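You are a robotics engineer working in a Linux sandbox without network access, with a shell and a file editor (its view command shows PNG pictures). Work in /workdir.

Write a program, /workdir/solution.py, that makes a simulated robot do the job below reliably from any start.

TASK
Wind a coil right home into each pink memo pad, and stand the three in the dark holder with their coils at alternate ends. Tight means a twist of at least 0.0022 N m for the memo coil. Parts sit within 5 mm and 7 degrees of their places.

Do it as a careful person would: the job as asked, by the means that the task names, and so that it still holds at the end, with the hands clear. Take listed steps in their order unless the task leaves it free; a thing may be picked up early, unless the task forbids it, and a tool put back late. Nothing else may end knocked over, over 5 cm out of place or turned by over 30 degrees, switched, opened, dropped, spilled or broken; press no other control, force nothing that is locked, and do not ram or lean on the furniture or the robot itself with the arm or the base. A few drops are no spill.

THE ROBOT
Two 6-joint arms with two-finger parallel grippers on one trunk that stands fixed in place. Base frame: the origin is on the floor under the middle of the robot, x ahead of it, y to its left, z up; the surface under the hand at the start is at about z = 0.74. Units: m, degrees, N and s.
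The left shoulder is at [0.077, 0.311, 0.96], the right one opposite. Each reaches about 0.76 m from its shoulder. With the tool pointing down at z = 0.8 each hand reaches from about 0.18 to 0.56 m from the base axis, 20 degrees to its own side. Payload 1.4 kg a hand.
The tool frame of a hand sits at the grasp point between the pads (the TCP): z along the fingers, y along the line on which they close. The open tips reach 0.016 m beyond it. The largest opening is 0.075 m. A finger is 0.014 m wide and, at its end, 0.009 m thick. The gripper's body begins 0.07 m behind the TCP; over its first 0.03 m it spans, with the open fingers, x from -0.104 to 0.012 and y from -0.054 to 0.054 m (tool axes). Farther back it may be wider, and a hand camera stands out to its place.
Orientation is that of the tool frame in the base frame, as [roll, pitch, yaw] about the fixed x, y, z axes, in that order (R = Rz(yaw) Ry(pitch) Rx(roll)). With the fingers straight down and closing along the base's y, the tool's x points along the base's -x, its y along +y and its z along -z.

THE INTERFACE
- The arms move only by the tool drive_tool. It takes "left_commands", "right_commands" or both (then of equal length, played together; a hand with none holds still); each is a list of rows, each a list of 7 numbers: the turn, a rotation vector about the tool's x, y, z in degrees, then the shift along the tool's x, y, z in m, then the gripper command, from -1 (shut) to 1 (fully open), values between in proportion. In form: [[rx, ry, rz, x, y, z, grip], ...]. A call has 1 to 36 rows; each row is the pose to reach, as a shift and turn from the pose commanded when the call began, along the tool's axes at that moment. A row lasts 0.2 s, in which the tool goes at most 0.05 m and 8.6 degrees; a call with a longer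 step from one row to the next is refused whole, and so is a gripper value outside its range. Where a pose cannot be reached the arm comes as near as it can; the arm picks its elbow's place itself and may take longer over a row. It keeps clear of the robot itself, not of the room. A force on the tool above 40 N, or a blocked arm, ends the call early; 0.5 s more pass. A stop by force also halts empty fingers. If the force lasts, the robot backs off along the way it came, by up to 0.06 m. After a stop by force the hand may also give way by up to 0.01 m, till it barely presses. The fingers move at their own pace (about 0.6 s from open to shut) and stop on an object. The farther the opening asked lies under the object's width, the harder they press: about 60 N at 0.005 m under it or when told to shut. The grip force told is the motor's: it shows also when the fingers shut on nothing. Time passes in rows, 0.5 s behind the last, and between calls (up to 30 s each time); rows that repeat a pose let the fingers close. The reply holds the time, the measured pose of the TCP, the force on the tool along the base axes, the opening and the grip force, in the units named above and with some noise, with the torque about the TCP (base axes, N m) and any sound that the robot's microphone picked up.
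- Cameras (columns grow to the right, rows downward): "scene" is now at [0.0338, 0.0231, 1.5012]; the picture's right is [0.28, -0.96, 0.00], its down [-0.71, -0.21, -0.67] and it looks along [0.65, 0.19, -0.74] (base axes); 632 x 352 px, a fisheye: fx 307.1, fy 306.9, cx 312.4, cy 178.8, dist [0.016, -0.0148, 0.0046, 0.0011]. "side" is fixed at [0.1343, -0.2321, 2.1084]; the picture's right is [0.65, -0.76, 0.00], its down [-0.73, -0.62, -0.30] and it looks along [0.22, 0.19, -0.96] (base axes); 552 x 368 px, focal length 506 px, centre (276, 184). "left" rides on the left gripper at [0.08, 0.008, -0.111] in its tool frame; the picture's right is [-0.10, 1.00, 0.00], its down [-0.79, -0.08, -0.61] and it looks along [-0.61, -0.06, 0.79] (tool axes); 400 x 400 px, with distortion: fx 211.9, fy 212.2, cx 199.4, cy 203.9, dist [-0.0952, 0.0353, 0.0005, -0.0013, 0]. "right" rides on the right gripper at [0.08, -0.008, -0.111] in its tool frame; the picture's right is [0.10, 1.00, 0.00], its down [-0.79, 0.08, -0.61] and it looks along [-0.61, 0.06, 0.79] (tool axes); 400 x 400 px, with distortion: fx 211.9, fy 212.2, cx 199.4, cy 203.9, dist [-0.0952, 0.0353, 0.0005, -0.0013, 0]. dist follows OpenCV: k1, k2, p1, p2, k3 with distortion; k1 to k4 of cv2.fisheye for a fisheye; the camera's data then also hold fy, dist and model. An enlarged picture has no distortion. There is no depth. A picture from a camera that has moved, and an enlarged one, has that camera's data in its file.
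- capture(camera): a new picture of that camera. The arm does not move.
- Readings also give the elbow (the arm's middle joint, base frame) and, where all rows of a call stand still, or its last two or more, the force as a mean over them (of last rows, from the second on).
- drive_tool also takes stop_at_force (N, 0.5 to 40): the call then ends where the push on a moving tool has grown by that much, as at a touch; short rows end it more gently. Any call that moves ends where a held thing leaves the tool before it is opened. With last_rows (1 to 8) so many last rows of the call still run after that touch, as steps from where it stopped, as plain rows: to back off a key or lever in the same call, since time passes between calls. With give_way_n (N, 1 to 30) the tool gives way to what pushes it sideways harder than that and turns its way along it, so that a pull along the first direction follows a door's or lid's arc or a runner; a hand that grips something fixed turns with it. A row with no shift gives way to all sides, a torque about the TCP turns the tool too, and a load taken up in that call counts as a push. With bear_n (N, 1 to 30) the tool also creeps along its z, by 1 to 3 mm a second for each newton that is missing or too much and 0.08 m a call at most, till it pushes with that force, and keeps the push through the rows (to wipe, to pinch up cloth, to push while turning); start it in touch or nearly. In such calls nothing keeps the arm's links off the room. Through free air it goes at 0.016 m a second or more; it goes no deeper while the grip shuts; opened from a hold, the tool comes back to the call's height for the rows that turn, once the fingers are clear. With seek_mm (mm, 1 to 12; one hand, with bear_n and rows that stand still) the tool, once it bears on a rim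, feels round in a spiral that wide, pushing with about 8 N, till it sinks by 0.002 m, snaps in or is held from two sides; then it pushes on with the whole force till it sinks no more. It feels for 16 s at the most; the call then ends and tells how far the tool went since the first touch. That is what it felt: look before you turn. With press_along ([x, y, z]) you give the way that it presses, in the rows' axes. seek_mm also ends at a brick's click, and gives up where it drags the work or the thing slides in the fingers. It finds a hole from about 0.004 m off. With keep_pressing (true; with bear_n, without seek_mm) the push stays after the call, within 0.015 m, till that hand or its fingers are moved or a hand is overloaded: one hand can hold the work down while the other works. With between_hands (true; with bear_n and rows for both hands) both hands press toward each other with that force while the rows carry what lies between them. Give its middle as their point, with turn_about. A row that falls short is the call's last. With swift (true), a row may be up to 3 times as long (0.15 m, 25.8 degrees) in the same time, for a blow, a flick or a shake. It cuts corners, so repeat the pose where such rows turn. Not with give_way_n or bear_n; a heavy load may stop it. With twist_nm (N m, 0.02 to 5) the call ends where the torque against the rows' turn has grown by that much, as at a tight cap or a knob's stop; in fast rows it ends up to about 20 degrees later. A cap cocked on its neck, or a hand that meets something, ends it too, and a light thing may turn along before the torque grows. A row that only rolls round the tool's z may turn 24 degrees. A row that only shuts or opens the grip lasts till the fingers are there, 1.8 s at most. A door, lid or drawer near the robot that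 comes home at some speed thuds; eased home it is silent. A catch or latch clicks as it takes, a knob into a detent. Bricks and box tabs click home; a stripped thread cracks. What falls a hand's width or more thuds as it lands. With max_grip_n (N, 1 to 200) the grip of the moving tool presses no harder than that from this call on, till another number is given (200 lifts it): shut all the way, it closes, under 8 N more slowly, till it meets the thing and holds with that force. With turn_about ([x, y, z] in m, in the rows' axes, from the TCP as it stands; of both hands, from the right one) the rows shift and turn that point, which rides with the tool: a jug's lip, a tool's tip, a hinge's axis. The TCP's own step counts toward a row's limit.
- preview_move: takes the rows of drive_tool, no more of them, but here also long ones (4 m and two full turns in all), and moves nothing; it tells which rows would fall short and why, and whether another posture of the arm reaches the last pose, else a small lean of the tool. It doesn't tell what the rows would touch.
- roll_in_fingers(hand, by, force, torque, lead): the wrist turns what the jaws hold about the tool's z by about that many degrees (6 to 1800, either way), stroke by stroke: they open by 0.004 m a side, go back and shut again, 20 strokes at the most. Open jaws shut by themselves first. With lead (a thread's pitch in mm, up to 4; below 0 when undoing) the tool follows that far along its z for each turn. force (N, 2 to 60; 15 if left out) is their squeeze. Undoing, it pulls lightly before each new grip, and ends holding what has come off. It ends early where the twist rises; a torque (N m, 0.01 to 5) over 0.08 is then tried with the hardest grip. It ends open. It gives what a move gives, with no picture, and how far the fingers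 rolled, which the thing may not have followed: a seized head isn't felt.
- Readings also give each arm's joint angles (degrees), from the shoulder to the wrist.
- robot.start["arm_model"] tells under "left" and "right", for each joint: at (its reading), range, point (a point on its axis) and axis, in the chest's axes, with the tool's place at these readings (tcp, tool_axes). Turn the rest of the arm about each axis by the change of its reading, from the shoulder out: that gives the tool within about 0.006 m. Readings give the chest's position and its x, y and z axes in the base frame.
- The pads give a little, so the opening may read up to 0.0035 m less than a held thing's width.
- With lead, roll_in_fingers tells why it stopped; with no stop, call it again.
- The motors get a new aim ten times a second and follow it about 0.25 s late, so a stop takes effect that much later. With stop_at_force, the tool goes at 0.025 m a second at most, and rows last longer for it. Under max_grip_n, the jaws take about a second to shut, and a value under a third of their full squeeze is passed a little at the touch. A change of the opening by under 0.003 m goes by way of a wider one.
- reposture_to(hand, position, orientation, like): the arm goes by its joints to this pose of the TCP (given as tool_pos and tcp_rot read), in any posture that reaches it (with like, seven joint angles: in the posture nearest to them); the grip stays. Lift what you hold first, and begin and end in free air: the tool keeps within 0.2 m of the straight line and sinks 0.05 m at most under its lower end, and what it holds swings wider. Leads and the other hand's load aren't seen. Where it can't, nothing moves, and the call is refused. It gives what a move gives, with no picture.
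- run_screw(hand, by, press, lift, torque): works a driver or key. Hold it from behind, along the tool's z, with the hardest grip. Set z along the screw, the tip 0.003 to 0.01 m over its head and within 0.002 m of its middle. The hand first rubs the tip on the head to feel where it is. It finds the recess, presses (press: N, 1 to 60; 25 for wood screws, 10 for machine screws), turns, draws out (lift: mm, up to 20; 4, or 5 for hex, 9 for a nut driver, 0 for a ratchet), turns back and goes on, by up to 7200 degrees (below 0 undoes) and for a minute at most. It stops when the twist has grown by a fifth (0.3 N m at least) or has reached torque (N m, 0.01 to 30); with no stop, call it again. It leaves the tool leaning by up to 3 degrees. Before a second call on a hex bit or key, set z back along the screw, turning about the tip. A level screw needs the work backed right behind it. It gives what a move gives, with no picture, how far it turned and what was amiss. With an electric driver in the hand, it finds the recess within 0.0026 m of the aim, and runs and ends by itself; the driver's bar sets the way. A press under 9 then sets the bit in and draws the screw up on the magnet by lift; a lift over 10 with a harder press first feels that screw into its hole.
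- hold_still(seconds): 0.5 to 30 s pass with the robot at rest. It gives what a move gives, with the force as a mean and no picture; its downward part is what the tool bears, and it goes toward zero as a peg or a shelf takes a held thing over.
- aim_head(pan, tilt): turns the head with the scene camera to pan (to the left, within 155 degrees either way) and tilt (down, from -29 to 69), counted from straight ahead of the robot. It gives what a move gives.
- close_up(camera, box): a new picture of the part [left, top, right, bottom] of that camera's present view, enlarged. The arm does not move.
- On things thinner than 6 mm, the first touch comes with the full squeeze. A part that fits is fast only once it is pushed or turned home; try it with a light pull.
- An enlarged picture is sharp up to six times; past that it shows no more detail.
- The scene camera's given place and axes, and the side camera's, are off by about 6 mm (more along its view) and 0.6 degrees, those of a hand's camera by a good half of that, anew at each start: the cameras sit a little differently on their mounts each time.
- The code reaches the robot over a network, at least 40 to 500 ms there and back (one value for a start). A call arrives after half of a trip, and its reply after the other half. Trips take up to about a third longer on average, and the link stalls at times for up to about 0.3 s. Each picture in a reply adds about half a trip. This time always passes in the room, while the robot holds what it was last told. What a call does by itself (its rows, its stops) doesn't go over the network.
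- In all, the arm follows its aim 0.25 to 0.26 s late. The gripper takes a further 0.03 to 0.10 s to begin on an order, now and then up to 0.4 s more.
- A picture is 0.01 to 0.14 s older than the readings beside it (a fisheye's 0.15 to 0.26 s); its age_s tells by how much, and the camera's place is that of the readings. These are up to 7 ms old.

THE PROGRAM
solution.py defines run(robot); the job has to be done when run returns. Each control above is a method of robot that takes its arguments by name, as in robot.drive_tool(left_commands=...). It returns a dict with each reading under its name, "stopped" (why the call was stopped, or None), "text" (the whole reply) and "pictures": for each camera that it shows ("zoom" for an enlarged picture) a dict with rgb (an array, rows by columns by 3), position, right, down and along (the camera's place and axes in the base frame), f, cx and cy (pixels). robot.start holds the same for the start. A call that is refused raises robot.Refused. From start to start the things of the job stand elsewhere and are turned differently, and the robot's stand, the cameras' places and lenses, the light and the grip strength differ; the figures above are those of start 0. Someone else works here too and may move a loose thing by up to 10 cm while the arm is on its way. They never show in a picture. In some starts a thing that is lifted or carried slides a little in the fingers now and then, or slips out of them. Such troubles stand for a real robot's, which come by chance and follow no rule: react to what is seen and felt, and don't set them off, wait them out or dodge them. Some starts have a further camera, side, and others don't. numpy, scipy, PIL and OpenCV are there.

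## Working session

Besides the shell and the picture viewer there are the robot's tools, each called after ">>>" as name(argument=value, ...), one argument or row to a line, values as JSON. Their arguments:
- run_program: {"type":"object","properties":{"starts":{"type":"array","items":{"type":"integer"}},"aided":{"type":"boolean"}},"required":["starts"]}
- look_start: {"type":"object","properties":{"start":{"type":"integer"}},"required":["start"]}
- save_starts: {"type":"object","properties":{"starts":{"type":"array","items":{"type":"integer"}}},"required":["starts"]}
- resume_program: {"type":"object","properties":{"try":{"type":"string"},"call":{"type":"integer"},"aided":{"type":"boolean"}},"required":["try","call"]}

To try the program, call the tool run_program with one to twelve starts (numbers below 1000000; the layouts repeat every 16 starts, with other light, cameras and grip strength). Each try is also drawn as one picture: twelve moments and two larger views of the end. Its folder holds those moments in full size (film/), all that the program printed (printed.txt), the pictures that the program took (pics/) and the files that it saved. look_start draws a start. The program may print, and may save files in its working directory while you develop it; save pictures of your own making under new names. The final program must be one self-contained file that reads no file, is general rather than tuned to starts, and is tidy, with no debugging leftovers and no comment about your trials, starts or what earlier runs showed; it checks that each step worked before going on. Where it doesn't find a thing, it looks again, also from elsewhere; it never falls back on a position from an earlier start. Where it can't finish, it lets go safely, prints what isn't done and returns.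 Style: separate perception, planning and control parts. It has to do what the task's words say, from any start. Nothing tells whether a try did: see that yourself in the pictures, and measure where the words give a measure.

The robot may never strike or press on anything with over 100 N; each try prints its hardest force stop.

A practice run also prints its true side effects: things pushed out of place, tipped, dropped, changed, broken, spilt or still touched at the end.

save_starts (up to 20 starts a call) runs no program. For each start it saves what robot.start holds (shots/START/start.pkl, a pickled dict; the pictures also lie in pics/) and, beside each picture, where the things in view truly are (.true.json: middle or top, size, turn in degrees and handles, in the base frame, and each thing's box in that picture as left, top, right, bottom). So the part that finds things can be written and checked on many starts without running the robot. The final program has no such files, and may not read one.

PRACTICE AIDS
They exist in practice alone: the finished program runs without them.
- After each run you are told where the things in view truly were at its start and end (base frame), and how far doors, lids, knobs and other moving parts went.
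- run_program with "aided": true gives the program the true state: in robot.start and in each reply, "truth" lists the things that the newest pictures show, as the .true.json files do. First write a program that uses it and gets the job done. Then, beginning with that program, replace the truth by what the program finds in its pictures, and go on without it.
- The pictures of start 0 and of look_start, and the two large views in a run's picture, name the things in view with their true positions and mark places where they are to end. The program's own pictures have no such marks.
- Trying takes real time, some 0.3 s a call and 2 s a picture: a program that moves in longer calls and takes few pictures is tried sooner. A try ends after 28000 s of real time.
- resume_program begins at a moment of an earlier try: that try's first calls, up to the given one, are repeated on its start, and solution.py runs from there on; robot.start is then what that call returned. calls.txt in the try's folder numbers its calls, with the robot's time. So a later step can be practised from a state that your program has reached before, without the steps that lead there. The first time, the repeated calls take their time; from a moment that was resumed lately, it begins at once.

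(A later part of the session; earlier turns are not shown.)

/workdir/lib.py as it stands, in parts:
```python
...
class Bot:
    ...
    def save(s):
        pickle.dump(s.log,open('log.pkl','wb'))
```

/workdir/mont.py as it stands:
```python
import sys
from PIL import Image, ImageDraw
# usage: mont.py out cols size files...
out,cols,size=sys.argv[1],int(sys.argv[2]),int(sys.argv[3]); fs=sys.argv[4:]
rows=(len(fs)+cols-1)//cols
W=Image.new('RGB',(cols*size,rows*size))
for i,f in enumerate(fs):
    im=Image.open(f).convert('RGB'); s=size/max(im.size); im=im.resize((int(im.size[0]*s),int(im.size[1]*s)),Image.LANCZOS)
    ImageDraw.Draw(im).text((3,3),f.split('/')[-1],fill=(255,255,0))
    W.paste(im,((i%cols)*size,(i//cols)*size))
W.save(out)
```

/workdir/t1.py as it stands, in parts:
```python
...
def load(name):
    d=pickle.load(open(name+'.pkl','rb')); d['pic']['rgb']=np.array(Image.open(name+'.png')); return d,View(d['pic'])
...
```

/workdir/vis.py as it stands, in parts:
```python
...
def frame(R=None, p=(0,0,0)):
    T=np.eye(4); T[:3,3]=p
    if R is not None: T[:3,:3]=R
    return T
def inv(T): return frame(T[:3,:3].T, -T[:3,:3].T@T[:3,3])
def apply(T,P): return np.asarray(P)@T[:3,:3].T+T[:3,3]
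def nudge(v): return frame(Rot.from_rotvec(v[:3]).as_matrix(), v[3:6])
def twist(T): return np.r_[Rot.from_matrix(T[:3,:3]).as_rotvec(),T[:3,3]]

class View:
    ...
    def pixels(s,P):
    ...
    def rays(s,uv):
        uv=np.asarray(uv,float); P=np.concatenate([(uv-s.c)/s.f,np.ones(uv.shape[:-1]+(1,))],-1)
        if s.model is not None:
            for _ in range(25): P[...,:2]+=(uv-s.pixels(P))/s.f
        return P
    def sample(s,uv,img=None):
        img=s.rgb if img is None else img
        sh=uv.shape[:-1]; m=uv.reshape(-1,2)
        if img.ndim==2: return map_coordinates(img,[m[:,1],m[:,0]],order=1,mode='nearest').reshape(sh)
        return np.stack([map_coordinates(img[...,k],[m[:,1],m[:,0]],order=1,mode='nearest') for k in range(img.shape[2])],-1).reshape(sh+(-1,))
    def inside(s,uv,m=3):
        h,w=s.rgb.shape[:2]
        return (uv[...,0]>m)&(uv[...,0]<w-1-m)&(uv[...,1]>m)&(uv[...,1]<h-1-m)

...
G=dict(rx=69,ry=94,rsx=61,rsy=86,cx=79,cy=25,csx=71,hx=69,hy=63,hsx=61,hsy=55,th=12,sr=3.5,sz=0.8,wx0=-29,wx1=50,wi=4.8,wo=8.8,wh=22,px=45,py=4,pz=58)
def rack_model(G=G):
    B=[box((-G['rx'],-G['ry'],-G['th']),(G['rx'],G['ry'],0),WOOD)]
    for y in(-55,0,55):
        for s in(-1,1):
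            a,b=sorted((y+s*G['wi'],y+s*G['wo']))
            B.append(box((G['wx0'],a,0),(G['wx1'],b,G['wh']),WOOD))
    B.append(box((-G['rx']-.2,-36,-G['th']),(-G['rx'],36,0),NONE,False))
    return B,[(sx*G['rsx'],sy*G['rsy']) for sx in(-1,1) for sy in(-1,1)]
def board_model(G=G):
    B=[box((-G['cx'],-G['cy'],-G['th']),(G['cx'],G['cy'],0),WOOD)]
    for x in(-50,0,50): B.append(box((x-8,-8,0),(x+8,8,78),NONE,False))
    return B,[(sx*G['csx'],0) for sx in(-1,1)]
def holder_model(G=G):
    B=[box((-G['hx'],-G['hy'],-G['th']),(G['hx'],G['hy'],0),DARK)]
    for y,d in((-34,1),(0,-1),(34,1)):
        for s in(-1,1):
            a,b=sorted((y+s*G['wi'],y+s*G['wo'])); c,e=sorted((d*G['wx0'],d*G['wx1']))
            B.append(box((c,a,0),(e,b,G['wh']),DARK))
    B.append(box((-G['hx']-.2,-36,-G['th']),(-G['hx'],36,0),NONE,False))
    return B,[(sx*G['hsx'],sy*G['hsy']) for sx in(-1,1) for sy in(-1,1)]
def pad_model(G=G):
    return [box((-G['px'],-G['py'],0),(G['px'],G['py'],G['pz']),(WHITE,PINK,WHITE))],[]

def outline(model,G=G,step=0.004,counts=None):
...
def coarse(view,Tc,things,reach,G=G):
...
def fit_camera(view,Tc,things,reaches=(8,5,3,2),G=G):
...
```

>>> run_program(
  starts=[10,3],
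  aided=true,
)

```text
start 10: the program ran to its end; ended at 134 s after 90 calls; force stops 0; side effects: none; picture: runs/006_start10/film.png
truly, at the start (base frame, m): punched memo pad middle [0.465, 0.125, 0.781], turned 0.0 degrees; punched memo pad middle [0.465, 0.18, 0.781], turned 0.0 degrees; punched memo pad middle [0.465, 0.235, 0.781], turned 0.0 degrees; memo coil middle [0.425, 0.35, 0.79], turned -90.0 degrees; memo coil middle [0.475, 0.35, 0.79], turned -90.0 degrees; memo coil middle [0.525, 0.35, 0.79], turned -90.0 degrees
truly, at the end (base frame, m): punched memo pad middle [0.465, 0.125, 0.781], turned 0.0 degrees; punched memo pad middle [0.465, 0.18, 0.781], turned 0.0 degrees; punched memo pad middle [0.465, 0.235, 0.781], turned 0.0 degrees; memo coil middle [0.425, 0.35, 0.79], turned -90.0 degrees; memo coil middle [0.475, 0.35, 0.79], turned -90.0 degrees; memo coil middle [0.525, 0.35, 0.79], turned -90.0 degrees; leaflet middle [0.765, -0.017, 0.873], turned -103.0 degrees
F [-0.7, -0.6, -0.2] T [0.05, 0.02, 0.01] gap 0.0751 0.1 {}
 left t 89.3 p [0.476  0.3503 0.8693] d(mm) [ 1.   0.3 -0.7] dR [-0.1 -0.   0.2] q [-7.2, 27.2, 0.0, 96.1, 36.8, 87.5, -6.6] F [0.6, 0.1, -0.6] T [-0.02, -0.01, 0.0] gap 0.0751 0.0 {}
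 left t 92.3 p [0.4254 0.3511 0.8699] d(mm) [ 0.4  1.1 -0.1] dR [ 0.3 -0.   0.4] q [-9.7, 19.4, 0.0, 106.6, 40.6, 75.3, -47.6] F [0.4, 0.0, 0.1] T [-0.02, 0.01, 0.03] gap 0.0751 0.0 {}
 left t 96.1 p [0.365  0.2291 0.8999] d(mm) [ 0.  -0.9 -0.1] dR [ 0.  -0.1 -0.1] q [8.2, 18.5, 0.0, 101.3, 60.0, 90.1, 38.0] F [-0.4, 0.5, -0.4] T [-0.03, -0.01, 0.0] gap 0.0751 0.1 {}
 left t 99.5 p [0.4647 0.1809 0.8792] d(mm) [-0.3  0.9 -0.8] dR [0.3 0.1 0.5] q [16.0, 16.4, 0.0, 113.6, 15.2, 88.2, -3.0] F [0.4, 0.7, -1.4] T [-0.01, -0.02, 0.0] gap 0.0751 0.1 {}
 right t 105.7 p [ 0.3847 -0.1192  0.9017] d(mm) [-0.3  0.8  1.7] dR [ 0.   0.4 -0.2] q [29.0, 20.2, 0.0, 97.8, 49.2, 97.0, 28.5] F [0.7, 1.6, -0.7] T [-0.02, 0.01, -0.03] gap 0.075 0.1 {}
 right t 108.3 p [ 0.4642 -0.1205  0.8524] d(mm) [-0.8 -0.5  2.4] dR [-0.2  0.1 -0.4] q [24.0, 38.2, 0.0, 82.0, 46.3, 96.2, 23.6] F [-0.9, 0.4, 0.3] T [-0.03, -0.01, -0.01] gap 0.075 0.1 {}
 right t 112.2 p [ 0.4659 -0.12    0.8506] d(mm) [0.9 0.  0.6] dR [-0.2 -0.2 -0.4] q [24.0, 38.4, 0.0, 82.0, 45.9, 83.8, -25.0] F [-0.9, -0.1, -0.5] T [-0.02, 0.05, 0.0] gap 0.075 0.0 {}
 right t 115.3 p [ 0.4648 -0.1191  0.8501] d(mm) [-0.2  0.9  0.1] dR [ 0.1 -0.3 -0.2] q [24.0, 41.0, 0.0, 77.3, 57.7, 75.5, -75.4] F [-0.5, -0.2, -0.5] T [-0.03, 0.01, 0.05] gap 0.075 0.0 {}
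 right t 120.0 p [ 0.4441 -0.1194  0.8496] d(mm) [-0.9  0.6 -0.4] dR [-0.   0.1  0.4] q [25.5, 26.2, 0.0, 103.6, 25.3, 92.1, 4.7] F [2.0, 0.4, -1.3] T [-0.02, 0.04, 0.0] gap 0.075 0.2 {}
 right t 123.6 p [ 0.4451 -0.1191  0.8512] d(mm) [0.1 0.9 1.2] dR [ 0.3 -0.   0.1] q [29.1, 35.3, 0.0, 87.2, 52.3, 114.3, 77.9] F [-1.0, -0.9, 0.0] T [0.03, 0.02, 0.02] gap 0.075 0.0 {}
 right t 126.2 p [ 0.446  -0.1202  0.8505] d(mm) [ 1.  -0.2  0.5] dR [ 0.2 -0.  13.4] q [28.6, 44.7, 0.0, 71.6, 74.7, 112.3, 117.4] F [-0.8, -1.6, -0.6] T [-0.04, -0.01, -0.03] gap 0.075 0.0 {}
 right t 131.1 p [0.3831 0.019  0.8807] d(mm) [-31.9 -11.    0.7] dR [-0.1 -0.  12.8] q [46.8, 31.6, 0.0, 87.2, 40.0, 103.7, 31.4] F [-0.2, -0.4, -0.2] T [0.02, -0.01, -0.02] gap 0.075 0.1 {}
 right t 133.7 p [0.3601 0.1178 0.8807] d(mm) [-54.9 -12.2   0.7] dR [ 0.2  0.  12.9] q [55.0, 44.0, 0.0, 67.2, 44.1, 95.0, 11.1] F [-0.8, -0.9, -0.2] T [0.0, 0.0, -0.01] gap 0.075 0.1 {}

start 3: the program ran to its end; ended at 124 s after 90 calls; force stops 0; side effects: none; picture: runs/006_start3/film.png
truly, at the start (base frame, m): punched memo pad middle [0.515, 0.075, 0.781], turned 0.0 degrees; punched memo pad middle [0.515, 0.13, 0.781], turned 0.0 degrees; punched memo pad middle [0.515, 0.185, 0.781], turned 0.0 degrees; memo coil middle [0.475, 0.3, 0.79], turned -90.0 degrees; memo coil middle [0.525, 0.3, 0.79], turned -90.0 degrees; memo coil middle [0.575, 0.3, 0.79], turned -90.0 degrees
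truly, at the end (base frame, m): punched memo pad middle [0.515, 0.075, 0.781], turned 0.0 degrees; punched memo pad middle [0.515, 0.13, 0.781], turned 0.0 degrees; punched memo pad middle [0.515, 0.185, 0.781], turned 0.0 degrees; memo coil middle [0.475, 0.3, 0.79], turned -90.0 degrees; memo coil middle [0.525, 0.3, 0.79], turned -90.0 degrees; memo coil middle [0.575, 0.3, 0.79], turned -90.0 degrees; leaflet middle [0.724, -0.077, 0.873], turned -100.0 degrees
0.1] F [-1.5, -0.1, 0.0] T [-0.03, -0.02, 0.0] gap 0.075 0.0 {}
 left t 81.4 p [0.5246 0.2993 0.8681] d(mm) [-0.4 -0.7 -1.9] dR [ 0.2 -0.  -0.2] q [0.1, 37.1, 0.0, 80.8, 42.1, 90.1, -0.2] F [0.5, -0.3, 0.1] T [-0.01, -0.03, 0.0] gap 0.075 0.0 {}
 left t 84.1 p [0.4751 0.2996 0.8689] d(mm) [ 0.1 -0.4 -1.1] dR [0.3 0.2 0.2] q [-1.2, 28.4, 0.0, 94.0, 42.5, 77.3, -39.3] F [1.1, 0.6, -0.4] T [0.02, 0.0, 0.02] gap 0.075 0.0 {}
 left t 87.7 p [0.4157 0.181  0.8991] d(mm) [ 0.7  1.  -0.9] dR [ 0.1 -0.1 -0. ] q [13.9, 31.3, 0.0, 83.0, 65.6, 90.1, 43.9] F [0.4, -0.5, -0.5] T [0.0, 0.03, 0.02] gap 0.075 0.0 {}
 left t 90.8 p [0.5144 0.1304 0.8797] d(mm) [-0.6  0.4 -0.3] dR [-0.   0.   0.1] q [20.5, 28.9, 0.0, 95.7, 20.5, 90.3, 0.5] F [1.2, -0.1, 0.0] T [-0.01, 0.02, 0.01] gap 0.075 0.1 {}
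 right t 97.7 p [ 0.4347 -0.1707  0.8999] d(mm) [-0.3 -0.7 -0.1] dR [ 0.2 -0.1 -0.2] q [19.0, 24.9, 0.0, 91.6, 49.2, 94.8, 18.7] F [-1.0, 0.0, 0.6] T [-0.03, -0.04, 0.0] gap 0.0748 0.0 {}
 right t 100.0 p [ 0.5151 -0.1693  0.8497] d(mm) [ 0.1  0.7 -0.3] dR [ 0.1 -0.3 -0.3] q [16.0, 45.1, 0.0, 70.8, 49.4, 94.2, 15.8] F [-2.0, 0.3, -0.5] T [0.01, 0.01, -0.01] gap 0.0748 0.1 {}
 right t 103.4 p [ 0.5145 -0.17    0.8497] d(mm) [-0.5 -0.  -0.3] dR [-0.1 -0.4 -0.1] q [16.0, 45.4, 0.0, 70.1, 51.6, 81.9, -33.0] F [-0.2, 0.1, 0.3] T [-0.04, 0.01, 0.01] gap 0.0748 0.0 {}
 right t 106.3 p [ 0.5154 -0.1701  0.8503] d(mm) [ 0.4 -0.1  0.3] dR [-0.2 -0.2 -0.1] q [15.9, 49.5, 0.0, 62.2, 66.5, 75.3, -83.8] F [-1.5, -0.7, 0.0] T [-0.03, 0.0, -0.02] gap 0.0748 0.0 {}
 right t 110.5 p [ 0.4942 -0.1697  0.8488] d(mm) [-0.8  0.3 -1.2] dR [-0.1  0.4  0.1] q [16.4, 32.2, 0.0, 94.3, 28.9, 88.4, -3.4] F [0.1, -0.2, -1.1] T [0.01, 0.01, 0.01] gap 0.0748 0.0 {}
 right t 113.8 p [ 0.495  -0.1702  0.8497] d(mm) [ 0.  -0.2 -0.3] dR [ 0.3 -0.   0.3] q [20.1, 39.7, 0.0, 80.4, 50.7, 113.2, 68.0] F [0.6, 0.1, 0.3] T [0.0, -0.02, -0.02] gap 0.0748 0.2 {}
 right t 116.5 p [ 0.4959 -0.172   0.8503] d(mm) [ 0.9 -2.   0.3] dR [0.1 0.2 4.4] q [19.8, 53.0, 0.0, 56.9, 81.6, 112.2, 117.5] F [-2.4, -2.7, -0.9] T [-0.01, 0.02, 0.02] gap 0.0748 0.0 {}
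 right t 121.0 p [ 0.454  -0.0238  0.8799] d(mm) [-11.   -3.8  -0.1] dR [-0.1  0.1  3.9] q [37.0, 37.8, 0.0, 77.4, 43.5, 103.4, 30.6] F [0.2, 0.3, 0.6] T [0.03, -0.02, 0.05] gap 0.0748 0.0 {}
 right t 123.3 p [0.4482 0.0766 0.8829] d(mm) [-16.8  -3.4   2.9] dR [ 0.6 -0.3  4.1] q [44.6, 51.1, 0.0, 54.3, 49.4, 94.2, 9.7] F [-1.1, -1.2, -0.2] T [-0.02, -0.02, -0.01] gap 0.0748 0.0 {}
```

```bash
cd /workdir/runs/006_start10; python3 ../../mont.py ../../pics/m.png 4 480 c0.png c0z0.png c0z1.png c0z2.png c1.png c1z0.png c1z1.png c1z2.png c2z0.png c2z1.png r03z.png r06z.png
```

```text
(no output)
```

View /workdir/pics/m.png

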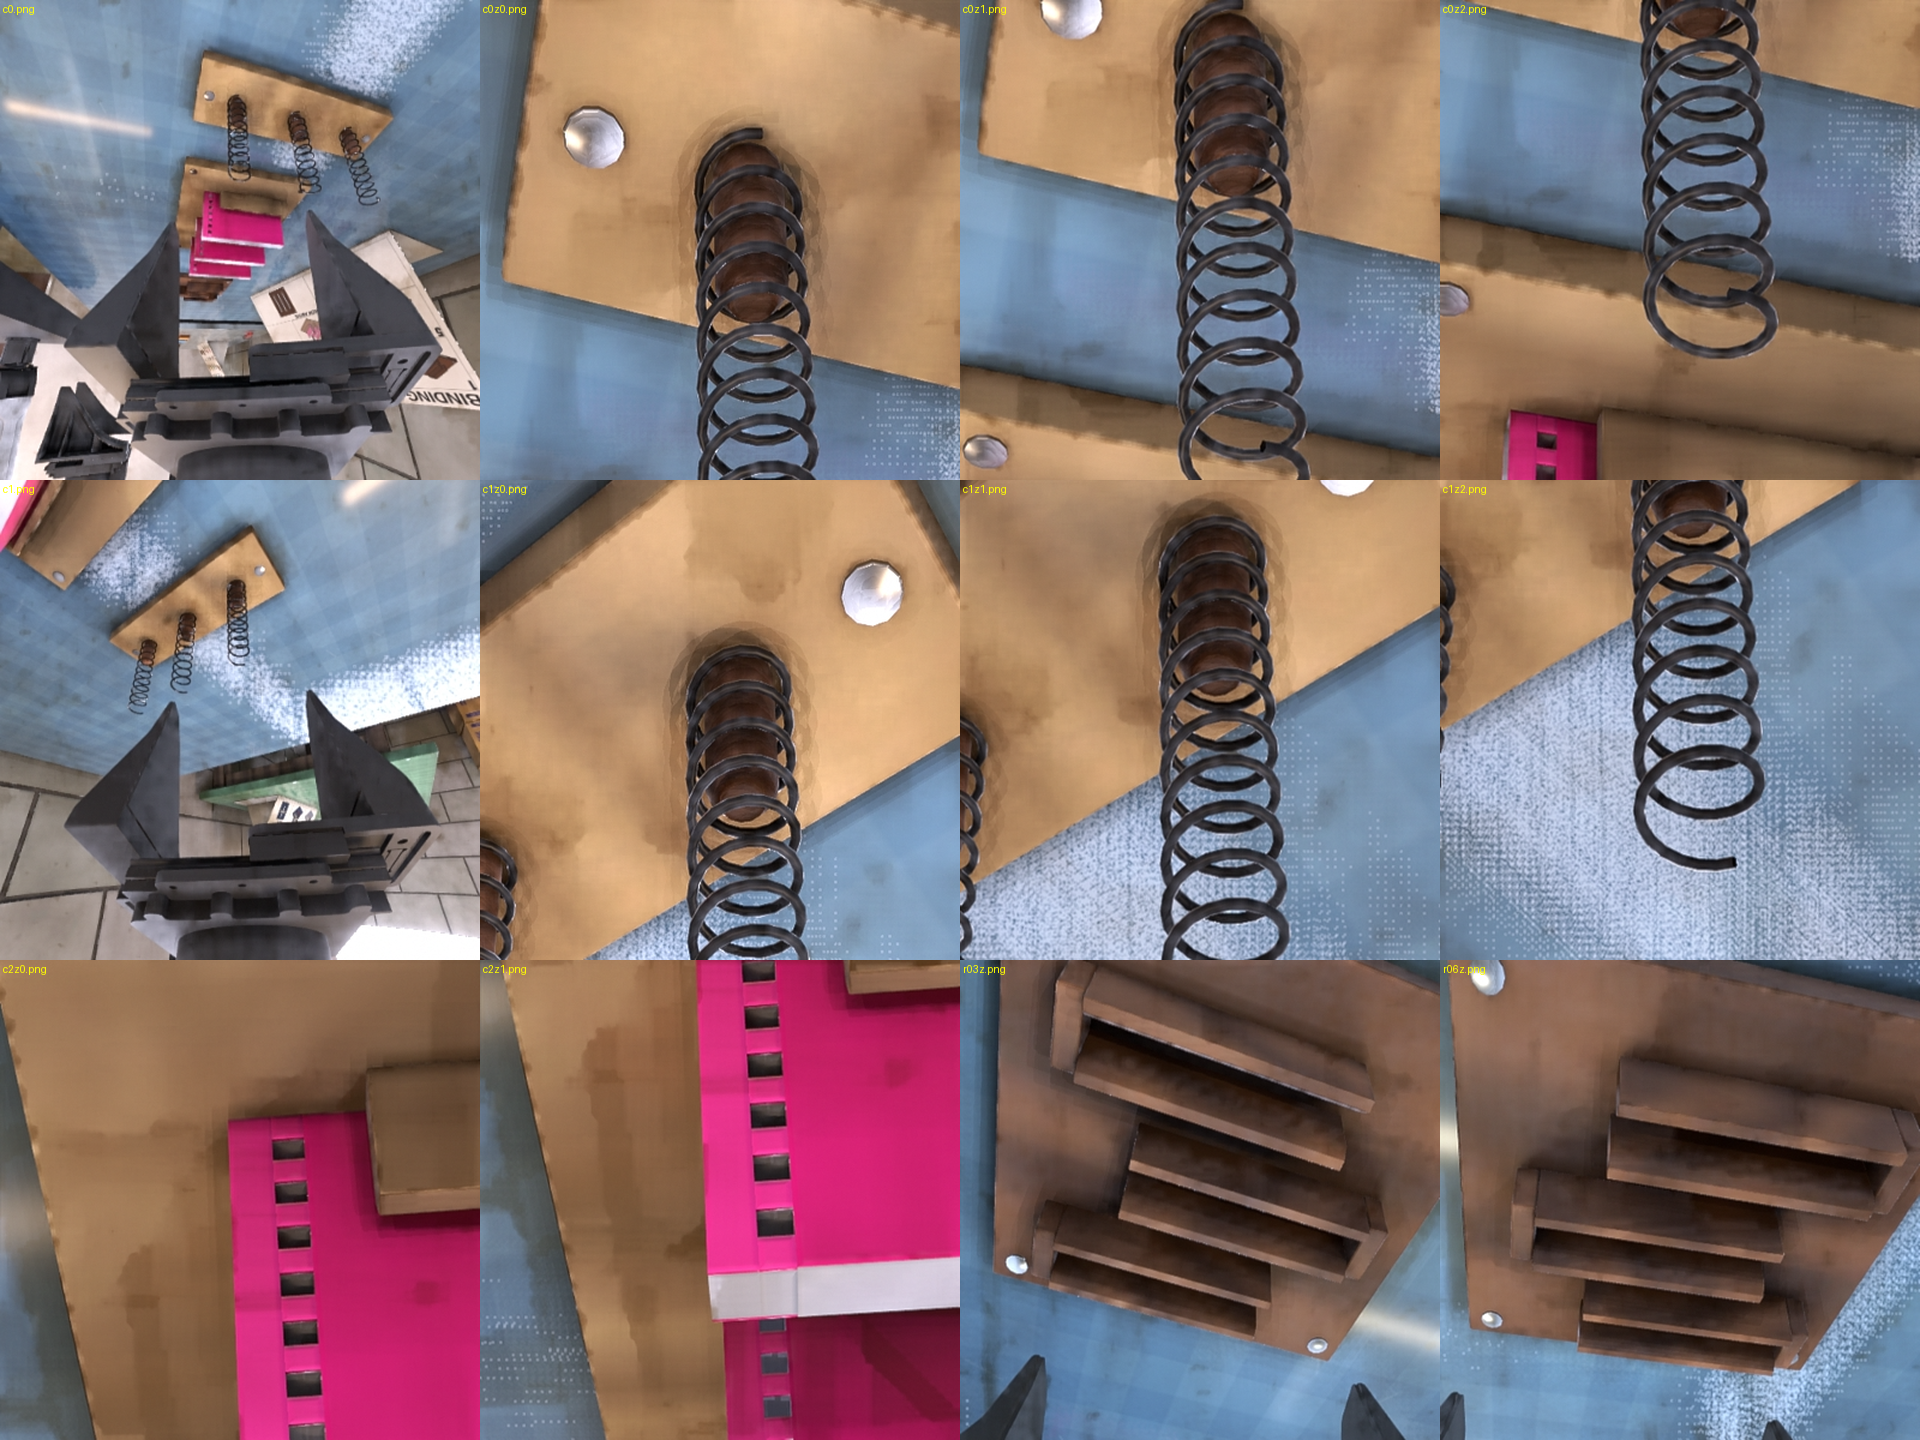

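```bash
cd /workdir; cat > t2.py <<'EOF'
from t1 import *
import glob
from scipy.optimize import least_squares
from scipy.sparse import lil_matrix
G.update(wh=25,wx0=-27.5,wx1=50)
G.update(bx=10,by=170,ox=0,oy=-300)
def world(x,y,G=G):
    th=[(rack_model(G),frame(p=(x,y,.752))),(board_model(G),frame(p=(x+G['bx']*1e-3,y+G['by']*1e-3,.752))),(holder_model(G),frame(p=(x+G['ox']*1e-3,y+G['oy']*1e-3,.752)))]
    return th+[(pad_model(G),frame(p=(x,y+k*.055,.752))) for k in(-1,0,1)]
data=[]
for run,xy in(('006_start10',(.465,.18)),('006_start3',(.515,.13))):
  for f in sorted(glob.glob(f'runs/{run}/[ckr]*.pkl')):
    if 'z' in f.split('/')[-1]: continue
    d,v=load(f[:-4]); th=world(*xy)
    Tc,sc=coarse(v,v.T,th,0.1)
    Tc,E,q,H=fit_camera(v,Tc,th)
    data.append([f,xy,d,v,Tc,E])
    print(f,'%.2f %.2f'%(sc,q))
names=['rx','ry','rsx','rsy','cx','cy','csx','hx','hy','hsx','hsy','th','sr','sz','wx0','wx1','wh','py','bx','by','ox','oy','pz']
for rnd in range(2):
  K=[outline(m)[2] for m,T in world(0,0)]
  def res(x):
    g=dict(G); g.update(zip(names,x[:len(names)]))
    th=world(0,0,g); pts=[apply(T,outline(m,g,counts=list(k))[0]) for (m,T),k in zip(th,K)]
    out=[]
    for i,(f,xy,d,v,Tc,E) in enumerate(data):
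        W=np.zeros((len(E['idx']),3))
        for t in range(6): m=E['thing']==t; W[m]=pts[t][E['idx'][m]]
        W+=[*xy,0]
        T=Tc@nudge(x[len(names)+6*i:][:6]*1e-3)
        out.append(((v.pixels(apply(inv(T),W))-E['hit'])*E['n']).sum(1))
    return np.concatenate(out)
  x0=np.r_[[G[n] for n in names],np.zeros(6*len(data))]
  S=lil_matrix((len(res(x0)),len(x0))); a=0; S[:,:len(names)]=1
  for i,D in enumerate(data): n=len(D[5]['idx']); S[a:a+n,len(names)+6*i:len(names)+6*i+6]=1; a+=n
  s=least_squares(res,x0,jac_sparsity=S,loss='cauchy',f_scale=0.4,x_scale='jac',max_nfev=15,diff_step=None)
  G.update(zip(names,s.x)); print({n:round(float(G[n]),2) for n in names},np.median(abs(s.fun)))
  for i,D in enumerate(data):
    D[4],D[5],q,H=fit_camera(D[3],D[4]@nudge(s.x[len(names)+6*i:][:6]*1e-3),world(*D[1]),(3,2))
pickle.dump([(f,xy,d['state'],d['cam'],v.T,Tc) for f,xy,d,v,Tc,E in data],open('poses.pkl','wb'))
EOF
time python3 t2.py | tail -30
```

```text
runs/006_start3/k07.pkl 0.33 0.67
runs/006_start3/k08.pkl 0.30 0.64
runs/006_start3/k09.pkl 0.26 0.62
runs/006_start3/k10.pkl 0.26 0.61
runs/006_start3/k11.pkl 0.31 0.66
runs/006_start3/k12.pkl 0.30 0.68
runs/006_start3/k13.pkl 0.28 0.76
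runs/006_start3/k14.pkl 0.38 0.83
runs/006_start3/k15.pkl 0.35 0.76
runs/006_start3/k16.pkl 0.31 0.76
runs/006_start3/k17.pkl 0.34 0.78
runs/006_start3/k18.pkl 0.26 0.75
runs/006_start3/k19.pkl 0.30 0.66
runs/006_start3/k20.pkl 0.33 0.64
runs/006_start3/k21.pkl 0.47 0.92
runs/006_start3/k22.pkl 0.49 0.83
runs/006_start3/k23.pkl 0.32 0.50
runs/006_start3/k24.pkl 0.38 0.63
runs/006_start3/k25.pkl 0.34 0.74
runs/006_start3/r00.pkl 0.37 0.74
runs/006_start3/r01.pkl 0.43 0.77
runs/006_start3/r02.pkl 0.26 0.54
runs/006_start3/r03.pkl 0.22 0.48
runs/006_start3/r04.pkl 0.40 0.70
runs/006_start3/r05.pkl 0.33 0.64
runs/006_start3/r06.pkl 0.34 0.72
runs/006_start3/r07.pkl 0.38 0.73
runs/006_start3/r08.pkl 0.39 0.74
{'rx': 69.54, 'ry': 94.1, 'rsx': 60.88, 'rsy': 86.52, 'cx': 79.29, 'cy': 24.79, 'csx': 70.75, 'hx': 69.24, 'hy': 62.84, 'hsx': 60.62, 'hsy': 55.31, 'th': 12.22, 'sr': 3.64, 'sz': 0.69, 'wx0': -28.08, 'wx1': 50.02, 'wh': 20.72, 'py': 4.09, 'bx': 9.89, 'by': 169.97, 'ox': -0.07, 'oy': -300.07, 'pz': 57.84} 0.2452639222960934
{'rx': 69.63, 'ry': 94.11, 'rsx': 60.95, 'rsy': 86.58, 'cx': 79.43, 'cy': 24.72, 'csx': 70.79, 'hx': 69.37, 'hy': 62.72, 'hsx': 60.63, 'hsy': 55.28, 'th': 12.33, 'sr': 3.7, 'sz': 0.65, 'wx0': -28.19, 'wx1': 49.81, 'wh': 20.06, 'py': 4.1, 'bx': 9.9, 'by': 169.97, 'ox': -0.07, 'oy': -300.06, 'pz': 57.87} 0.22948283519323665
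real	2m19.098s
user	2m20.563s
sys	0m1.564s
```

```bash
cd /workdir; python3 - <<'EOF'
import re
s=open('vis.py').read()
s=re.sub(r"G=dict\(.*\)\n","G=dict(rx=69.5,ry=94.1,rsx=61,rsy=86.5,cx=79.3,cy=24.8,csx=70.8,hx=69.3,hy=62.8,hsx=60.7,hsy=55.2,th=12.2,sr=3.7,sz=0.65,wx0=-28.2,wx1=49.8,wi=4.8,wo=8.8,wh=20,px=45,py=4.05,pz=58)\n",s,count=1)
open('vis.py','w').write(s)
EOF
cat > t3.py <<'EOF'
from vis import *
import pickle
from scipy.optimize import least_squares
np.set_printoptions(precision=2,suppress=True,linewidth=200)
P=pickle.load(open('poses.pkl','rb'))
J=[0,1,3,4,5,6]
def chain(m,q):
    T=np.eye(4); ax=[]
    for k,j in enumerate(J):
        a=np.array(m['axis'][j]);a/=np.linalg.norm(a);p=np.array(m['point'][j])+[0,0,.96]
        ax.append((T[:3,:3]@a,apply(T,p)))
        Rj=Rot.from_rotvec(a*np.radians(q[k]-m['at'][j])).as_matrix()
        T=T@frame(Rj,p-Rj@p)
    return T@frame(np.array(m['tool_axes']).T,np.array(m['tcp'])+[0,0,.96]),ax
for st in(10,3):
  m=pickle.load(open(f'shots/{st}/start.pkl','rb'))['arm_model']['left']
  D=[p for p in P if f'start{st}/' in p[0] and p[3]=='left']
  Q=[np.array(p[2]['left_joint angles'])[J] for p in D]
  Tt=[frame(Rot.from_euler('xyz',p[2]['left_tcp_rot'],degrees=True).as_matrix(),p[2]['left_tool_pos']) for p in D]
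  M=[inv(t)@p[4] for t,p in zip(Tt,D)]
  print('fk err',np.abs([twist(inv(t)@chain(m,q)[0]) for t,q in zip(Tt,Q)]).max(0)*1e3)
  print('mount',np.mean([twist(x) for x in M],0)*1e3,np.std([twist(x) for x in M],0)*1e3)
  M0=nudge(np.mean([twist(x) for x in M],0))
  def res(x,mode):
    out=[];prev=Q[0]
    for q,t,p in zip(Q,Tt,D):
        T0,ax=chain(m,q); dq=x[:6].copy()
        if mode>=1:
            c=apply(T0,[-.044,0,-.1])
            dq+=x[12:18]*np.array([np.cross(c-pp,[0,0,-1])@a for a,pp in ax])
        if mode>=2: dq+=x[18:24]*np.sign(q-prev)
        prev=q
        T=chain(m,q+dq)[0]@inv(T0)@p[4]@nudge(x[6:12]*1e-3)
        e=twist(inv(p[5]@inv(M0))@T@inv(M0)); e[:3]=p[5][:3,:3]@M0[:3,:3].T@e[:3]; e[3:]=p[5][:3,:3]@M0[:3,:3].T@e[3:]
        out.append(np.r_[np.degrees(e[:3]),e[3:]*1e3])
    return np.array(out)
  for mode in(0,1,2):
    s=least_squares(lambda x:np.r_[(res(x,mode)*[3,3,3,1,1,1]).ravel(),x*0.03],np.zeros(24),loss='soft_l1')
    r=res(s.x,mode); print(st,mode,s.x.reshape(4,6),'\n rms',r.std(0))
    if mode in(1,):
      for p,q,e in zip(D,Q,r): print(p[0][-7:-4],q,e)
EOF
python3 t3.py
```

```text
fk err [2.17 2.17 1.85 0.71 0.63 0.43]
mount [-496.53 -547.41 1601.61   80.26    7.63 -111.21] [0.66 0.63 0.48 0.27 0.23 0.17]
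10 0 [[-0.5   0.21 -0.04  0.17 -0.39  1.03]
 [-0.71  0.39 -0.92 -0.95 -1.38  2.29]
 [ 0.    0.    0.    0.    0.    0.  ]
 [ 0.    0.    0.    0.    0.    0.  ]] 
 rms [0.32 0.12 0.13 0.62 1.15 0.41]
10 1 [[-0.49 -0.29 -0.33  0.3  -0.38  1.08]
 [-1.24 -0.05 -0.33 -0.85 -2.12  2.95]
 [ 0.    1.12  0.76  2.85 -0.98  0.03]
 [ 0.    0.    0.    0.    0.    0.  ]] 
 rms [0.32 0.09 0.13 0.54 1.1  0.35]
/c0 [-12.5  22.8 101.9  51.5  65.4 -81.3] [ 0.31 -0.03  0.01 -0.3   2.02 -0.49]
/c1 [ -3.9  17.6 109.6  38.  110.5  53.2] [ 1.49  0.04  0.19  1.19 -0.42 -0.96]
/c2 [  5.4  25.1 104.7  47.5  65.3 -83.9] [-0.06  0.07  0.05  0.4   0.55 -0.13]
k00 [   7.9   29.8   98.3   59.4   71.3 -113.2] [ 0.05  0.1  -0.15 -0.93 -1.21 -0.18]
k01 [  7.9  24.9 105.9  44.8  70.5 -76.5] [-0.04  0.04 -0.16 -0.   -0.71  0.22]
k02 [  8.5  21.3 111.9  31.8  76.8 -39.7] [-0.    0.08 -0.13 -0.02 -0.86  0.02]
k03 [ 10.   19.6 114.5  26.   88.2  -4.7] [ 0.16  0.09 -0.01 -0.34 -0.82  0.08]
k04 [ 11.4  20.2 113.3  29.  100.1  30. ] [ 0.09  0.04 -0.03 -0.2  -0.37 -0.11]
k05 [ 12.5  23.6 108.   40.4 108.5  66.1] [-0.03 -0.01 -0.14 -0.09 -0.36  0.2 ]
k06 [ 12.5  28.3 100.4  55.7 109.5 103.2] [ 0.04 -0.01 -0.14 -0.54  0.34 -0.14]
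k07 [ 12.4  23.7 107.7  40.8 108.6  66.3] [-0.04  0.01 -0.04  0.04  0.65  0.4 ]
k08 [ 10.1  19.4 115.   25.7  88.6  -4.3] [0.12 0.03 0.19 0.   0.36 0.14]
k09 [  7.9  24.8 105.9  44.5  70.8 -75.8] [-0.08  0.03  0.06  0.04  0.39 -0.06]
k10 [  19.    29.9   90.7   63.    70.2 -101.4] [-0.17  0.06 -0.01 -0.17 -0.94  0.08]
k11 [ 19.1  25.3  98.   48.5  71.7 -64.5] [-0.23  0.03 -0.12  0.11 -1.63  0.48]
k12 [ 20.   21.5 104.1  37.1  80.  -28.4] [-0.1   0.16 -0.06  0.26 -1.26  0.25]
k13 [ 21.4  20.6 105.5  34.   92.    5.8] [-0.09  0.1  -0.04  0.13 -0.76  0.27]
k14 [ 22.8  22.3 102.6  40.  103.3  40.8] [-0.26  0.08 -0.07  0.03 -0.36  0.59]
k15 [ 23.3  26.4  95.9  53.1 109.3  77.3] [-0.14 -0.21 -0.17  0.13 -0.51  0.17]
k16 [ 23.2  31.7  87.9  68.2 108.3 114.2] [-0.11  0.12  0.14  0.02  1.33  0.23]
k17 [ 23.5  26.8  95.7  53.6 109.6  78. ] [-0.19 -0.19 -0.15  0.27 -0.35  0.46]
k18 [ 21.4  20.5 105.7  33.9  92.2   6. ] [-0.18  0.06  0.23  0.87  0.39  0.22]
k19 [ 19.1  24.9  98.3  48.2  71.8 -64.4] [-0.31  0.12  0.09  0.96  0.31  0.03]
k20 [  4.6  12.7 101.   57.   85.6 -25.3] [ 0.16 -0.02  0.1  -0.29  0.66 -0.32]
k21 [-6.7 29.2 92.9 28.3 86.7 -6.2] [ 0.08 -0.11  0.09 -1.34  3.31 -0.66]
k22 [-7.2 27.2 96.1 36.8 87.5 -6.6] [ 0.41  0.1   0.12 -0.94  1.78 -0.14]
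k23 [ -9.7  19.4 106.6  40.6  75.3 -47.6] [ 0.29 -0.2   0.21 -0.98  1.62 -0.42]
k24 [  8.2  18.5 101.3  60.   90.1  38. ] [-0.05 -0.   -0.1  -0.3  -0.31 -0.37]
k25 [ 16.   16.4 113.6  15.2  88.2  -3. ] [ 0.09  0.04  0.15 -0.17 -0.92 -0.17]
10 2 [[-0.46 -0.36 -0.37  0.43 -0.37  1.11]
 [-1.46 -0.11 -0.06 -0.86 -2.64  3.12]
 [-0.    1.24  0.59  2.34 -0.7   0.05]
 [-0.13  0.    0.01 -0.03 -0.04 -0.  ]] 
 rms [0.32 0.09 0.11 0.48 0.68 0.35]
fk err [1.65 2.04 2.08 0.57 0.44 0.81]
mount [-496.05 -547.87 1601.83   80.5     7.83 -111.31] [0.64 0.74 0.52 0.24 0.3  0.17]
3 0 [[ 1.39  1.12 -1.13  0.76  3.53 -1.73]
 [ 3.06 -2.03  0.14  0.4   3.09 -2.96]
 [ 0.    0.    0.    0.    0.    0.  ]
 [ 0.    0.    0.    0.    0.    0.  ]] 
 rms [0.26 0.21 0.14 1.24 1.31 0.8 ]
3 1 [[ 1.4   1.41 -2.09  0.86  3.54 -1.67]
 [ 3.53 -2.53  0.85  0.48  2.49 -2.54]
 [ 0.   -0.8   3.19  1.71 -5.13 -0.  ]
 [ 0.    0.    0.    0.    0.    0.  ]] 
 rms [0.27 0.21 0.14 1.12 1.17 0.76]
/c0 [ -4.   30.5  90.3  51.6  66.1 -72.3] [ 0.2  -0.27  0.07  0.63  3.41  0.16]
/c1 [  3.6  28.4  93.9  45.7 112.1  61.2] [ 1.16 -0.12  0.11  3.37 -0.06 -0.67]
/c2 [ 11.7  35.8  88.1  50.5  65.7 -76.9] [-0.15  0.01  0.15  0.49  1.66 -0.14]
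k00 [  13.5   41.7   78.6   65.5   70.5 -107.3] [-0.04 -0.03  0.02 -0.64  0.09 -0.33]
k01 [ 13.7  36.5  87.8  49.5  71.  -70.5] [-0.07 -0.01 -0.18  0.24 -0.79  0.36]
k02 [ 14.3  32.2  95.6  35.7  78.4 -34.1] [ 0.15 -0.05 -0.16  0.34 -0.98 -0.34]
k03 [15.5 31.  97.4 31.6 89.8  0.4] [ 0.27  0.13  0.03 -0.33 -0.52  0.01]
k04 [ 16.8  32.   95.3  36.  101.7  34.9] [ 0.09 -0.04  0.05 -0.11 -0.21 -0.14]
k05 [ 17.7  36.4  87.6  49.9 109.1  71.7] [-0.08 -0.08 -0.11  0.5   0.25 -0.17]
k06 [ 17.6  41.5  78.9  65.5 109.1 108.5] [-0.02 -0.03  0.07 -0.24  1.03 -0.27]
k07 [ 17.6  36.4  87.8  49.7 109.   71.7] [-0.15 -0.19 -0.1   0.59  0.58  0.43]
k08 [15.8 31.  97.4 31.5 90.6  0.9] [0.21 0.11 0.33 0.21 1.47 0.2 ]
k09 [ 13.7  36.2  88.   48.9  71.4 -69.9] [-0.08  0.07  0.08  0.63  1.08 -0.  ]
k10 [ 22.9  45.   65.7  71.6  70.2 -97.3] [-0.16 -0.05  0.18 -1.22  0.58 -0.27]
k11 [ 23.1  39.1  76.6  54.9  72.4 -60.4] [-0.19  0.14 -0.16 -1.17 -1.09  0.3 ]
k12 [ 23.8  35.1  83.9  43.1  81.  -24.7] [ 0.04  0.18 -0.08 -1.24 -1.76  0.3 ]
k13 [25.1 34.2 85.2 40.9 93.4  9.5] [ 0.03  0.16 -0.09 -1.17 -1.35  0.24]
k14 [ 26.2  36.6  80.8  48.3 104.3  44.4] [-0.2  -0.04 -0.09 -1.46 -0.66 -0.04]
k15 [ 26.8  41.6  71.7  63.3 109.7  80.9] [-0.1  -0.31 -0.07 -1.14 -0.29 -0.33]
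k16 [ 26.5  48.5  60.1  80.4 107.9 117.5] [-0.15 -0.06  0.16 -1.46  1.42  0.38]
k17 [ 26.8  42.   71.3  63.8 109.9  81.5] [-0.18 -0.29 -0.12 -1.1  -0.76 -0.12]
k18 [25.3 34.4 84.9 41.1 93.6  9.8] [ 0.06  0.22  0.21 -0.58  0.22  0.35]
k19 [ 23.3  38.4  77.3  54.1  72.9 -59.9] [-0.23  0.13  0.14 -0.71  0.34 -0.17]
k20 [ 11.3  25.1  84.4  60.9  86.8 -18.4] [0.45 0.15 0.12 1.34 0.49 0.85]
k21 [-0.1 38.9 77.3 33.9 90.  -0.1] [ 0.   -0.19 -0.06  0.06  2.23 -0.09]
k22 [ 0.1 37.1 80.8 42.1 90.1 -0.2] [ 0.22  0.02 -0.07  1.    0.71  0.45]
k23 [ -1.2  28.4  94.   42.5  77.3 -39.3] [-0.29 -0.82 -0.2   2.18  1.58 -3.76]
k24 [13.9 31.3 83.  65.6 90.1 43.9] [ 0.15  0.13 -0.23  0.4   0.18 -0.01]
k25 [20.5 28.9 95.7 20.5 90.3  0.5] [ 0.06  0.34 -0.04 -1.21 -1.57 -0.14]
3 2 [[ 1.44  1.16 -1.85  0.92  3.53 -1.74]
 [ 2.08 -1.61  0.08  0.32  2.13 -2.19]
 [ 0.   -0.2   2.01  3.99 -1.01 -0.01]
 [-0.11  0.06  0.13  0.1  -0.02  0.03]] 
 rms [0.26 0.2  0.12 1.03 0.93 0.77]
```

```bash
cd /workdir; cat > t4.py <<'EOF'
from t1 import *
from scipy.optimize import minimize
P={p[0]:p for p in pickle.load(open('poses.pkl','rb'))}
run='runs/006_start10/'
def helix(x,hand,n,N=400):
    t=np.linspace(0,n,N); a=x[5]+hand*2*np.pi*t
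    return np.c_[425+x[0]+x[3]*np.cos(a),350+x[1]+x[3]*np.sin(a),752+x[2]+x[4]*t]*1e-3
vs=[]
Tc=P[run+'c0.pkl'][5]
for k in range(3):
    d,v=load(run+f'c0z{k}'); g=np.log(v.rgb.max(2)+10)
    v.ridge=cv2.GaussianBlur(g,(0,0),2.5)-cv2.GaussianBlur(g,(0,0),7); vs.append(v)
def cost(x,hand):
    c=0
    for v in vs:
        uv=v.pixels(apply(inv(Tc),helix(x,hand,9.5))); ok=v.inside(uv)
        c+=v.sample(uv[ok],v.ridge).sum()
    return c
best=[]
for hand in(1,-1):
  for pitch in(7,7.25,7.5,7.75):
    for ph in np.arange(0,6.28,0.8):
        s=minimize(cost,[0,0,0.6,7,pitch,ph],args=(hand,),method='Powell',options=dict(maxiter=4,direc=np.eye(6)*.2)); best.append((s.fun,hand,s.x))
best.sort(key=lambda b:b[0])
for b in best[:4]: print(b)
x=best[0][2];hand=best[0][1]
ims=[]
for v in vs:
    im=cv2.resize(v.rgb.astype(np.uint8),None,fx=1.5,fy=1.5)
    uv=v.pixels(apply(inv(Tc),helix(x,hand,10,401)))
    for i,u in enumerate(uv): cv2.circle(im,tuple(np.round(u*1.5).astype(int)),3 if i%40==0 else 1,(255,0,0) if i%40==0 else (0,255,0),-1)
    ims.append(im)
Image.fromarray(np.hstack(ims)).save('pics/m.png')
Tc=P[run+'c2.pkl'][5]
for n,pts in(('c2z0',[(229,1120),(274,1140),(305,1160),(284,1323),(318,1345)]),('c2z1',[(709,1275),(757,1211),(794,1235),(797,1268),(754,1155),(790,1180)])):
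    d,v=load(run+n)
    for u,w in pts:
        uv=np.array([u%480,w-960])/1.2; r=Tc[:3,:3]@v.rays(uv); p=Tc[:3,3]+r*(0.239-Tc[1,3])/r[1]; print(n,(p-[.42,.235,.752])*1e3)
EOF
python3 t4.py
```

```text
(np.float32(-235.12779), 1, array([ 0.08, -1.35,  0.46,  6.57,  7.51,  2.78]))
(np.float32(-234.61197), 1, array([-0.28, -0.29,  1.71,  6.5 ,  7.42,  2.33]))
(np.float32(-234.40318), 1, array([ 0.14, -1.54,  0.74,  6.58,  7.51,  3.22]))
(np.float32(-233.76431), 1, array([ 0.62, -3.15,  0.44,  6.69,  7.65,  5.26]))
c2z0 [0.23 4.   0.01]
c2z0 [5.63 4.   4.29]
c2z0 [9.22 4.   8.28]
c2z0 [ 5.48  4.   34.9 ]
c2z0 [ 9.1   4.   38.59]
c2z1 [ 0.07  4.   58.19]
c2z1 [ 5.36  4.   50.08]
c2z1 [ 9.03  4.   53.65]
c2z1 [ 9.08  4.   58.02]
c2z1 [ 5.41  4.   42.23]
c2z1 [ 9.05  4.   46.1 ]
```

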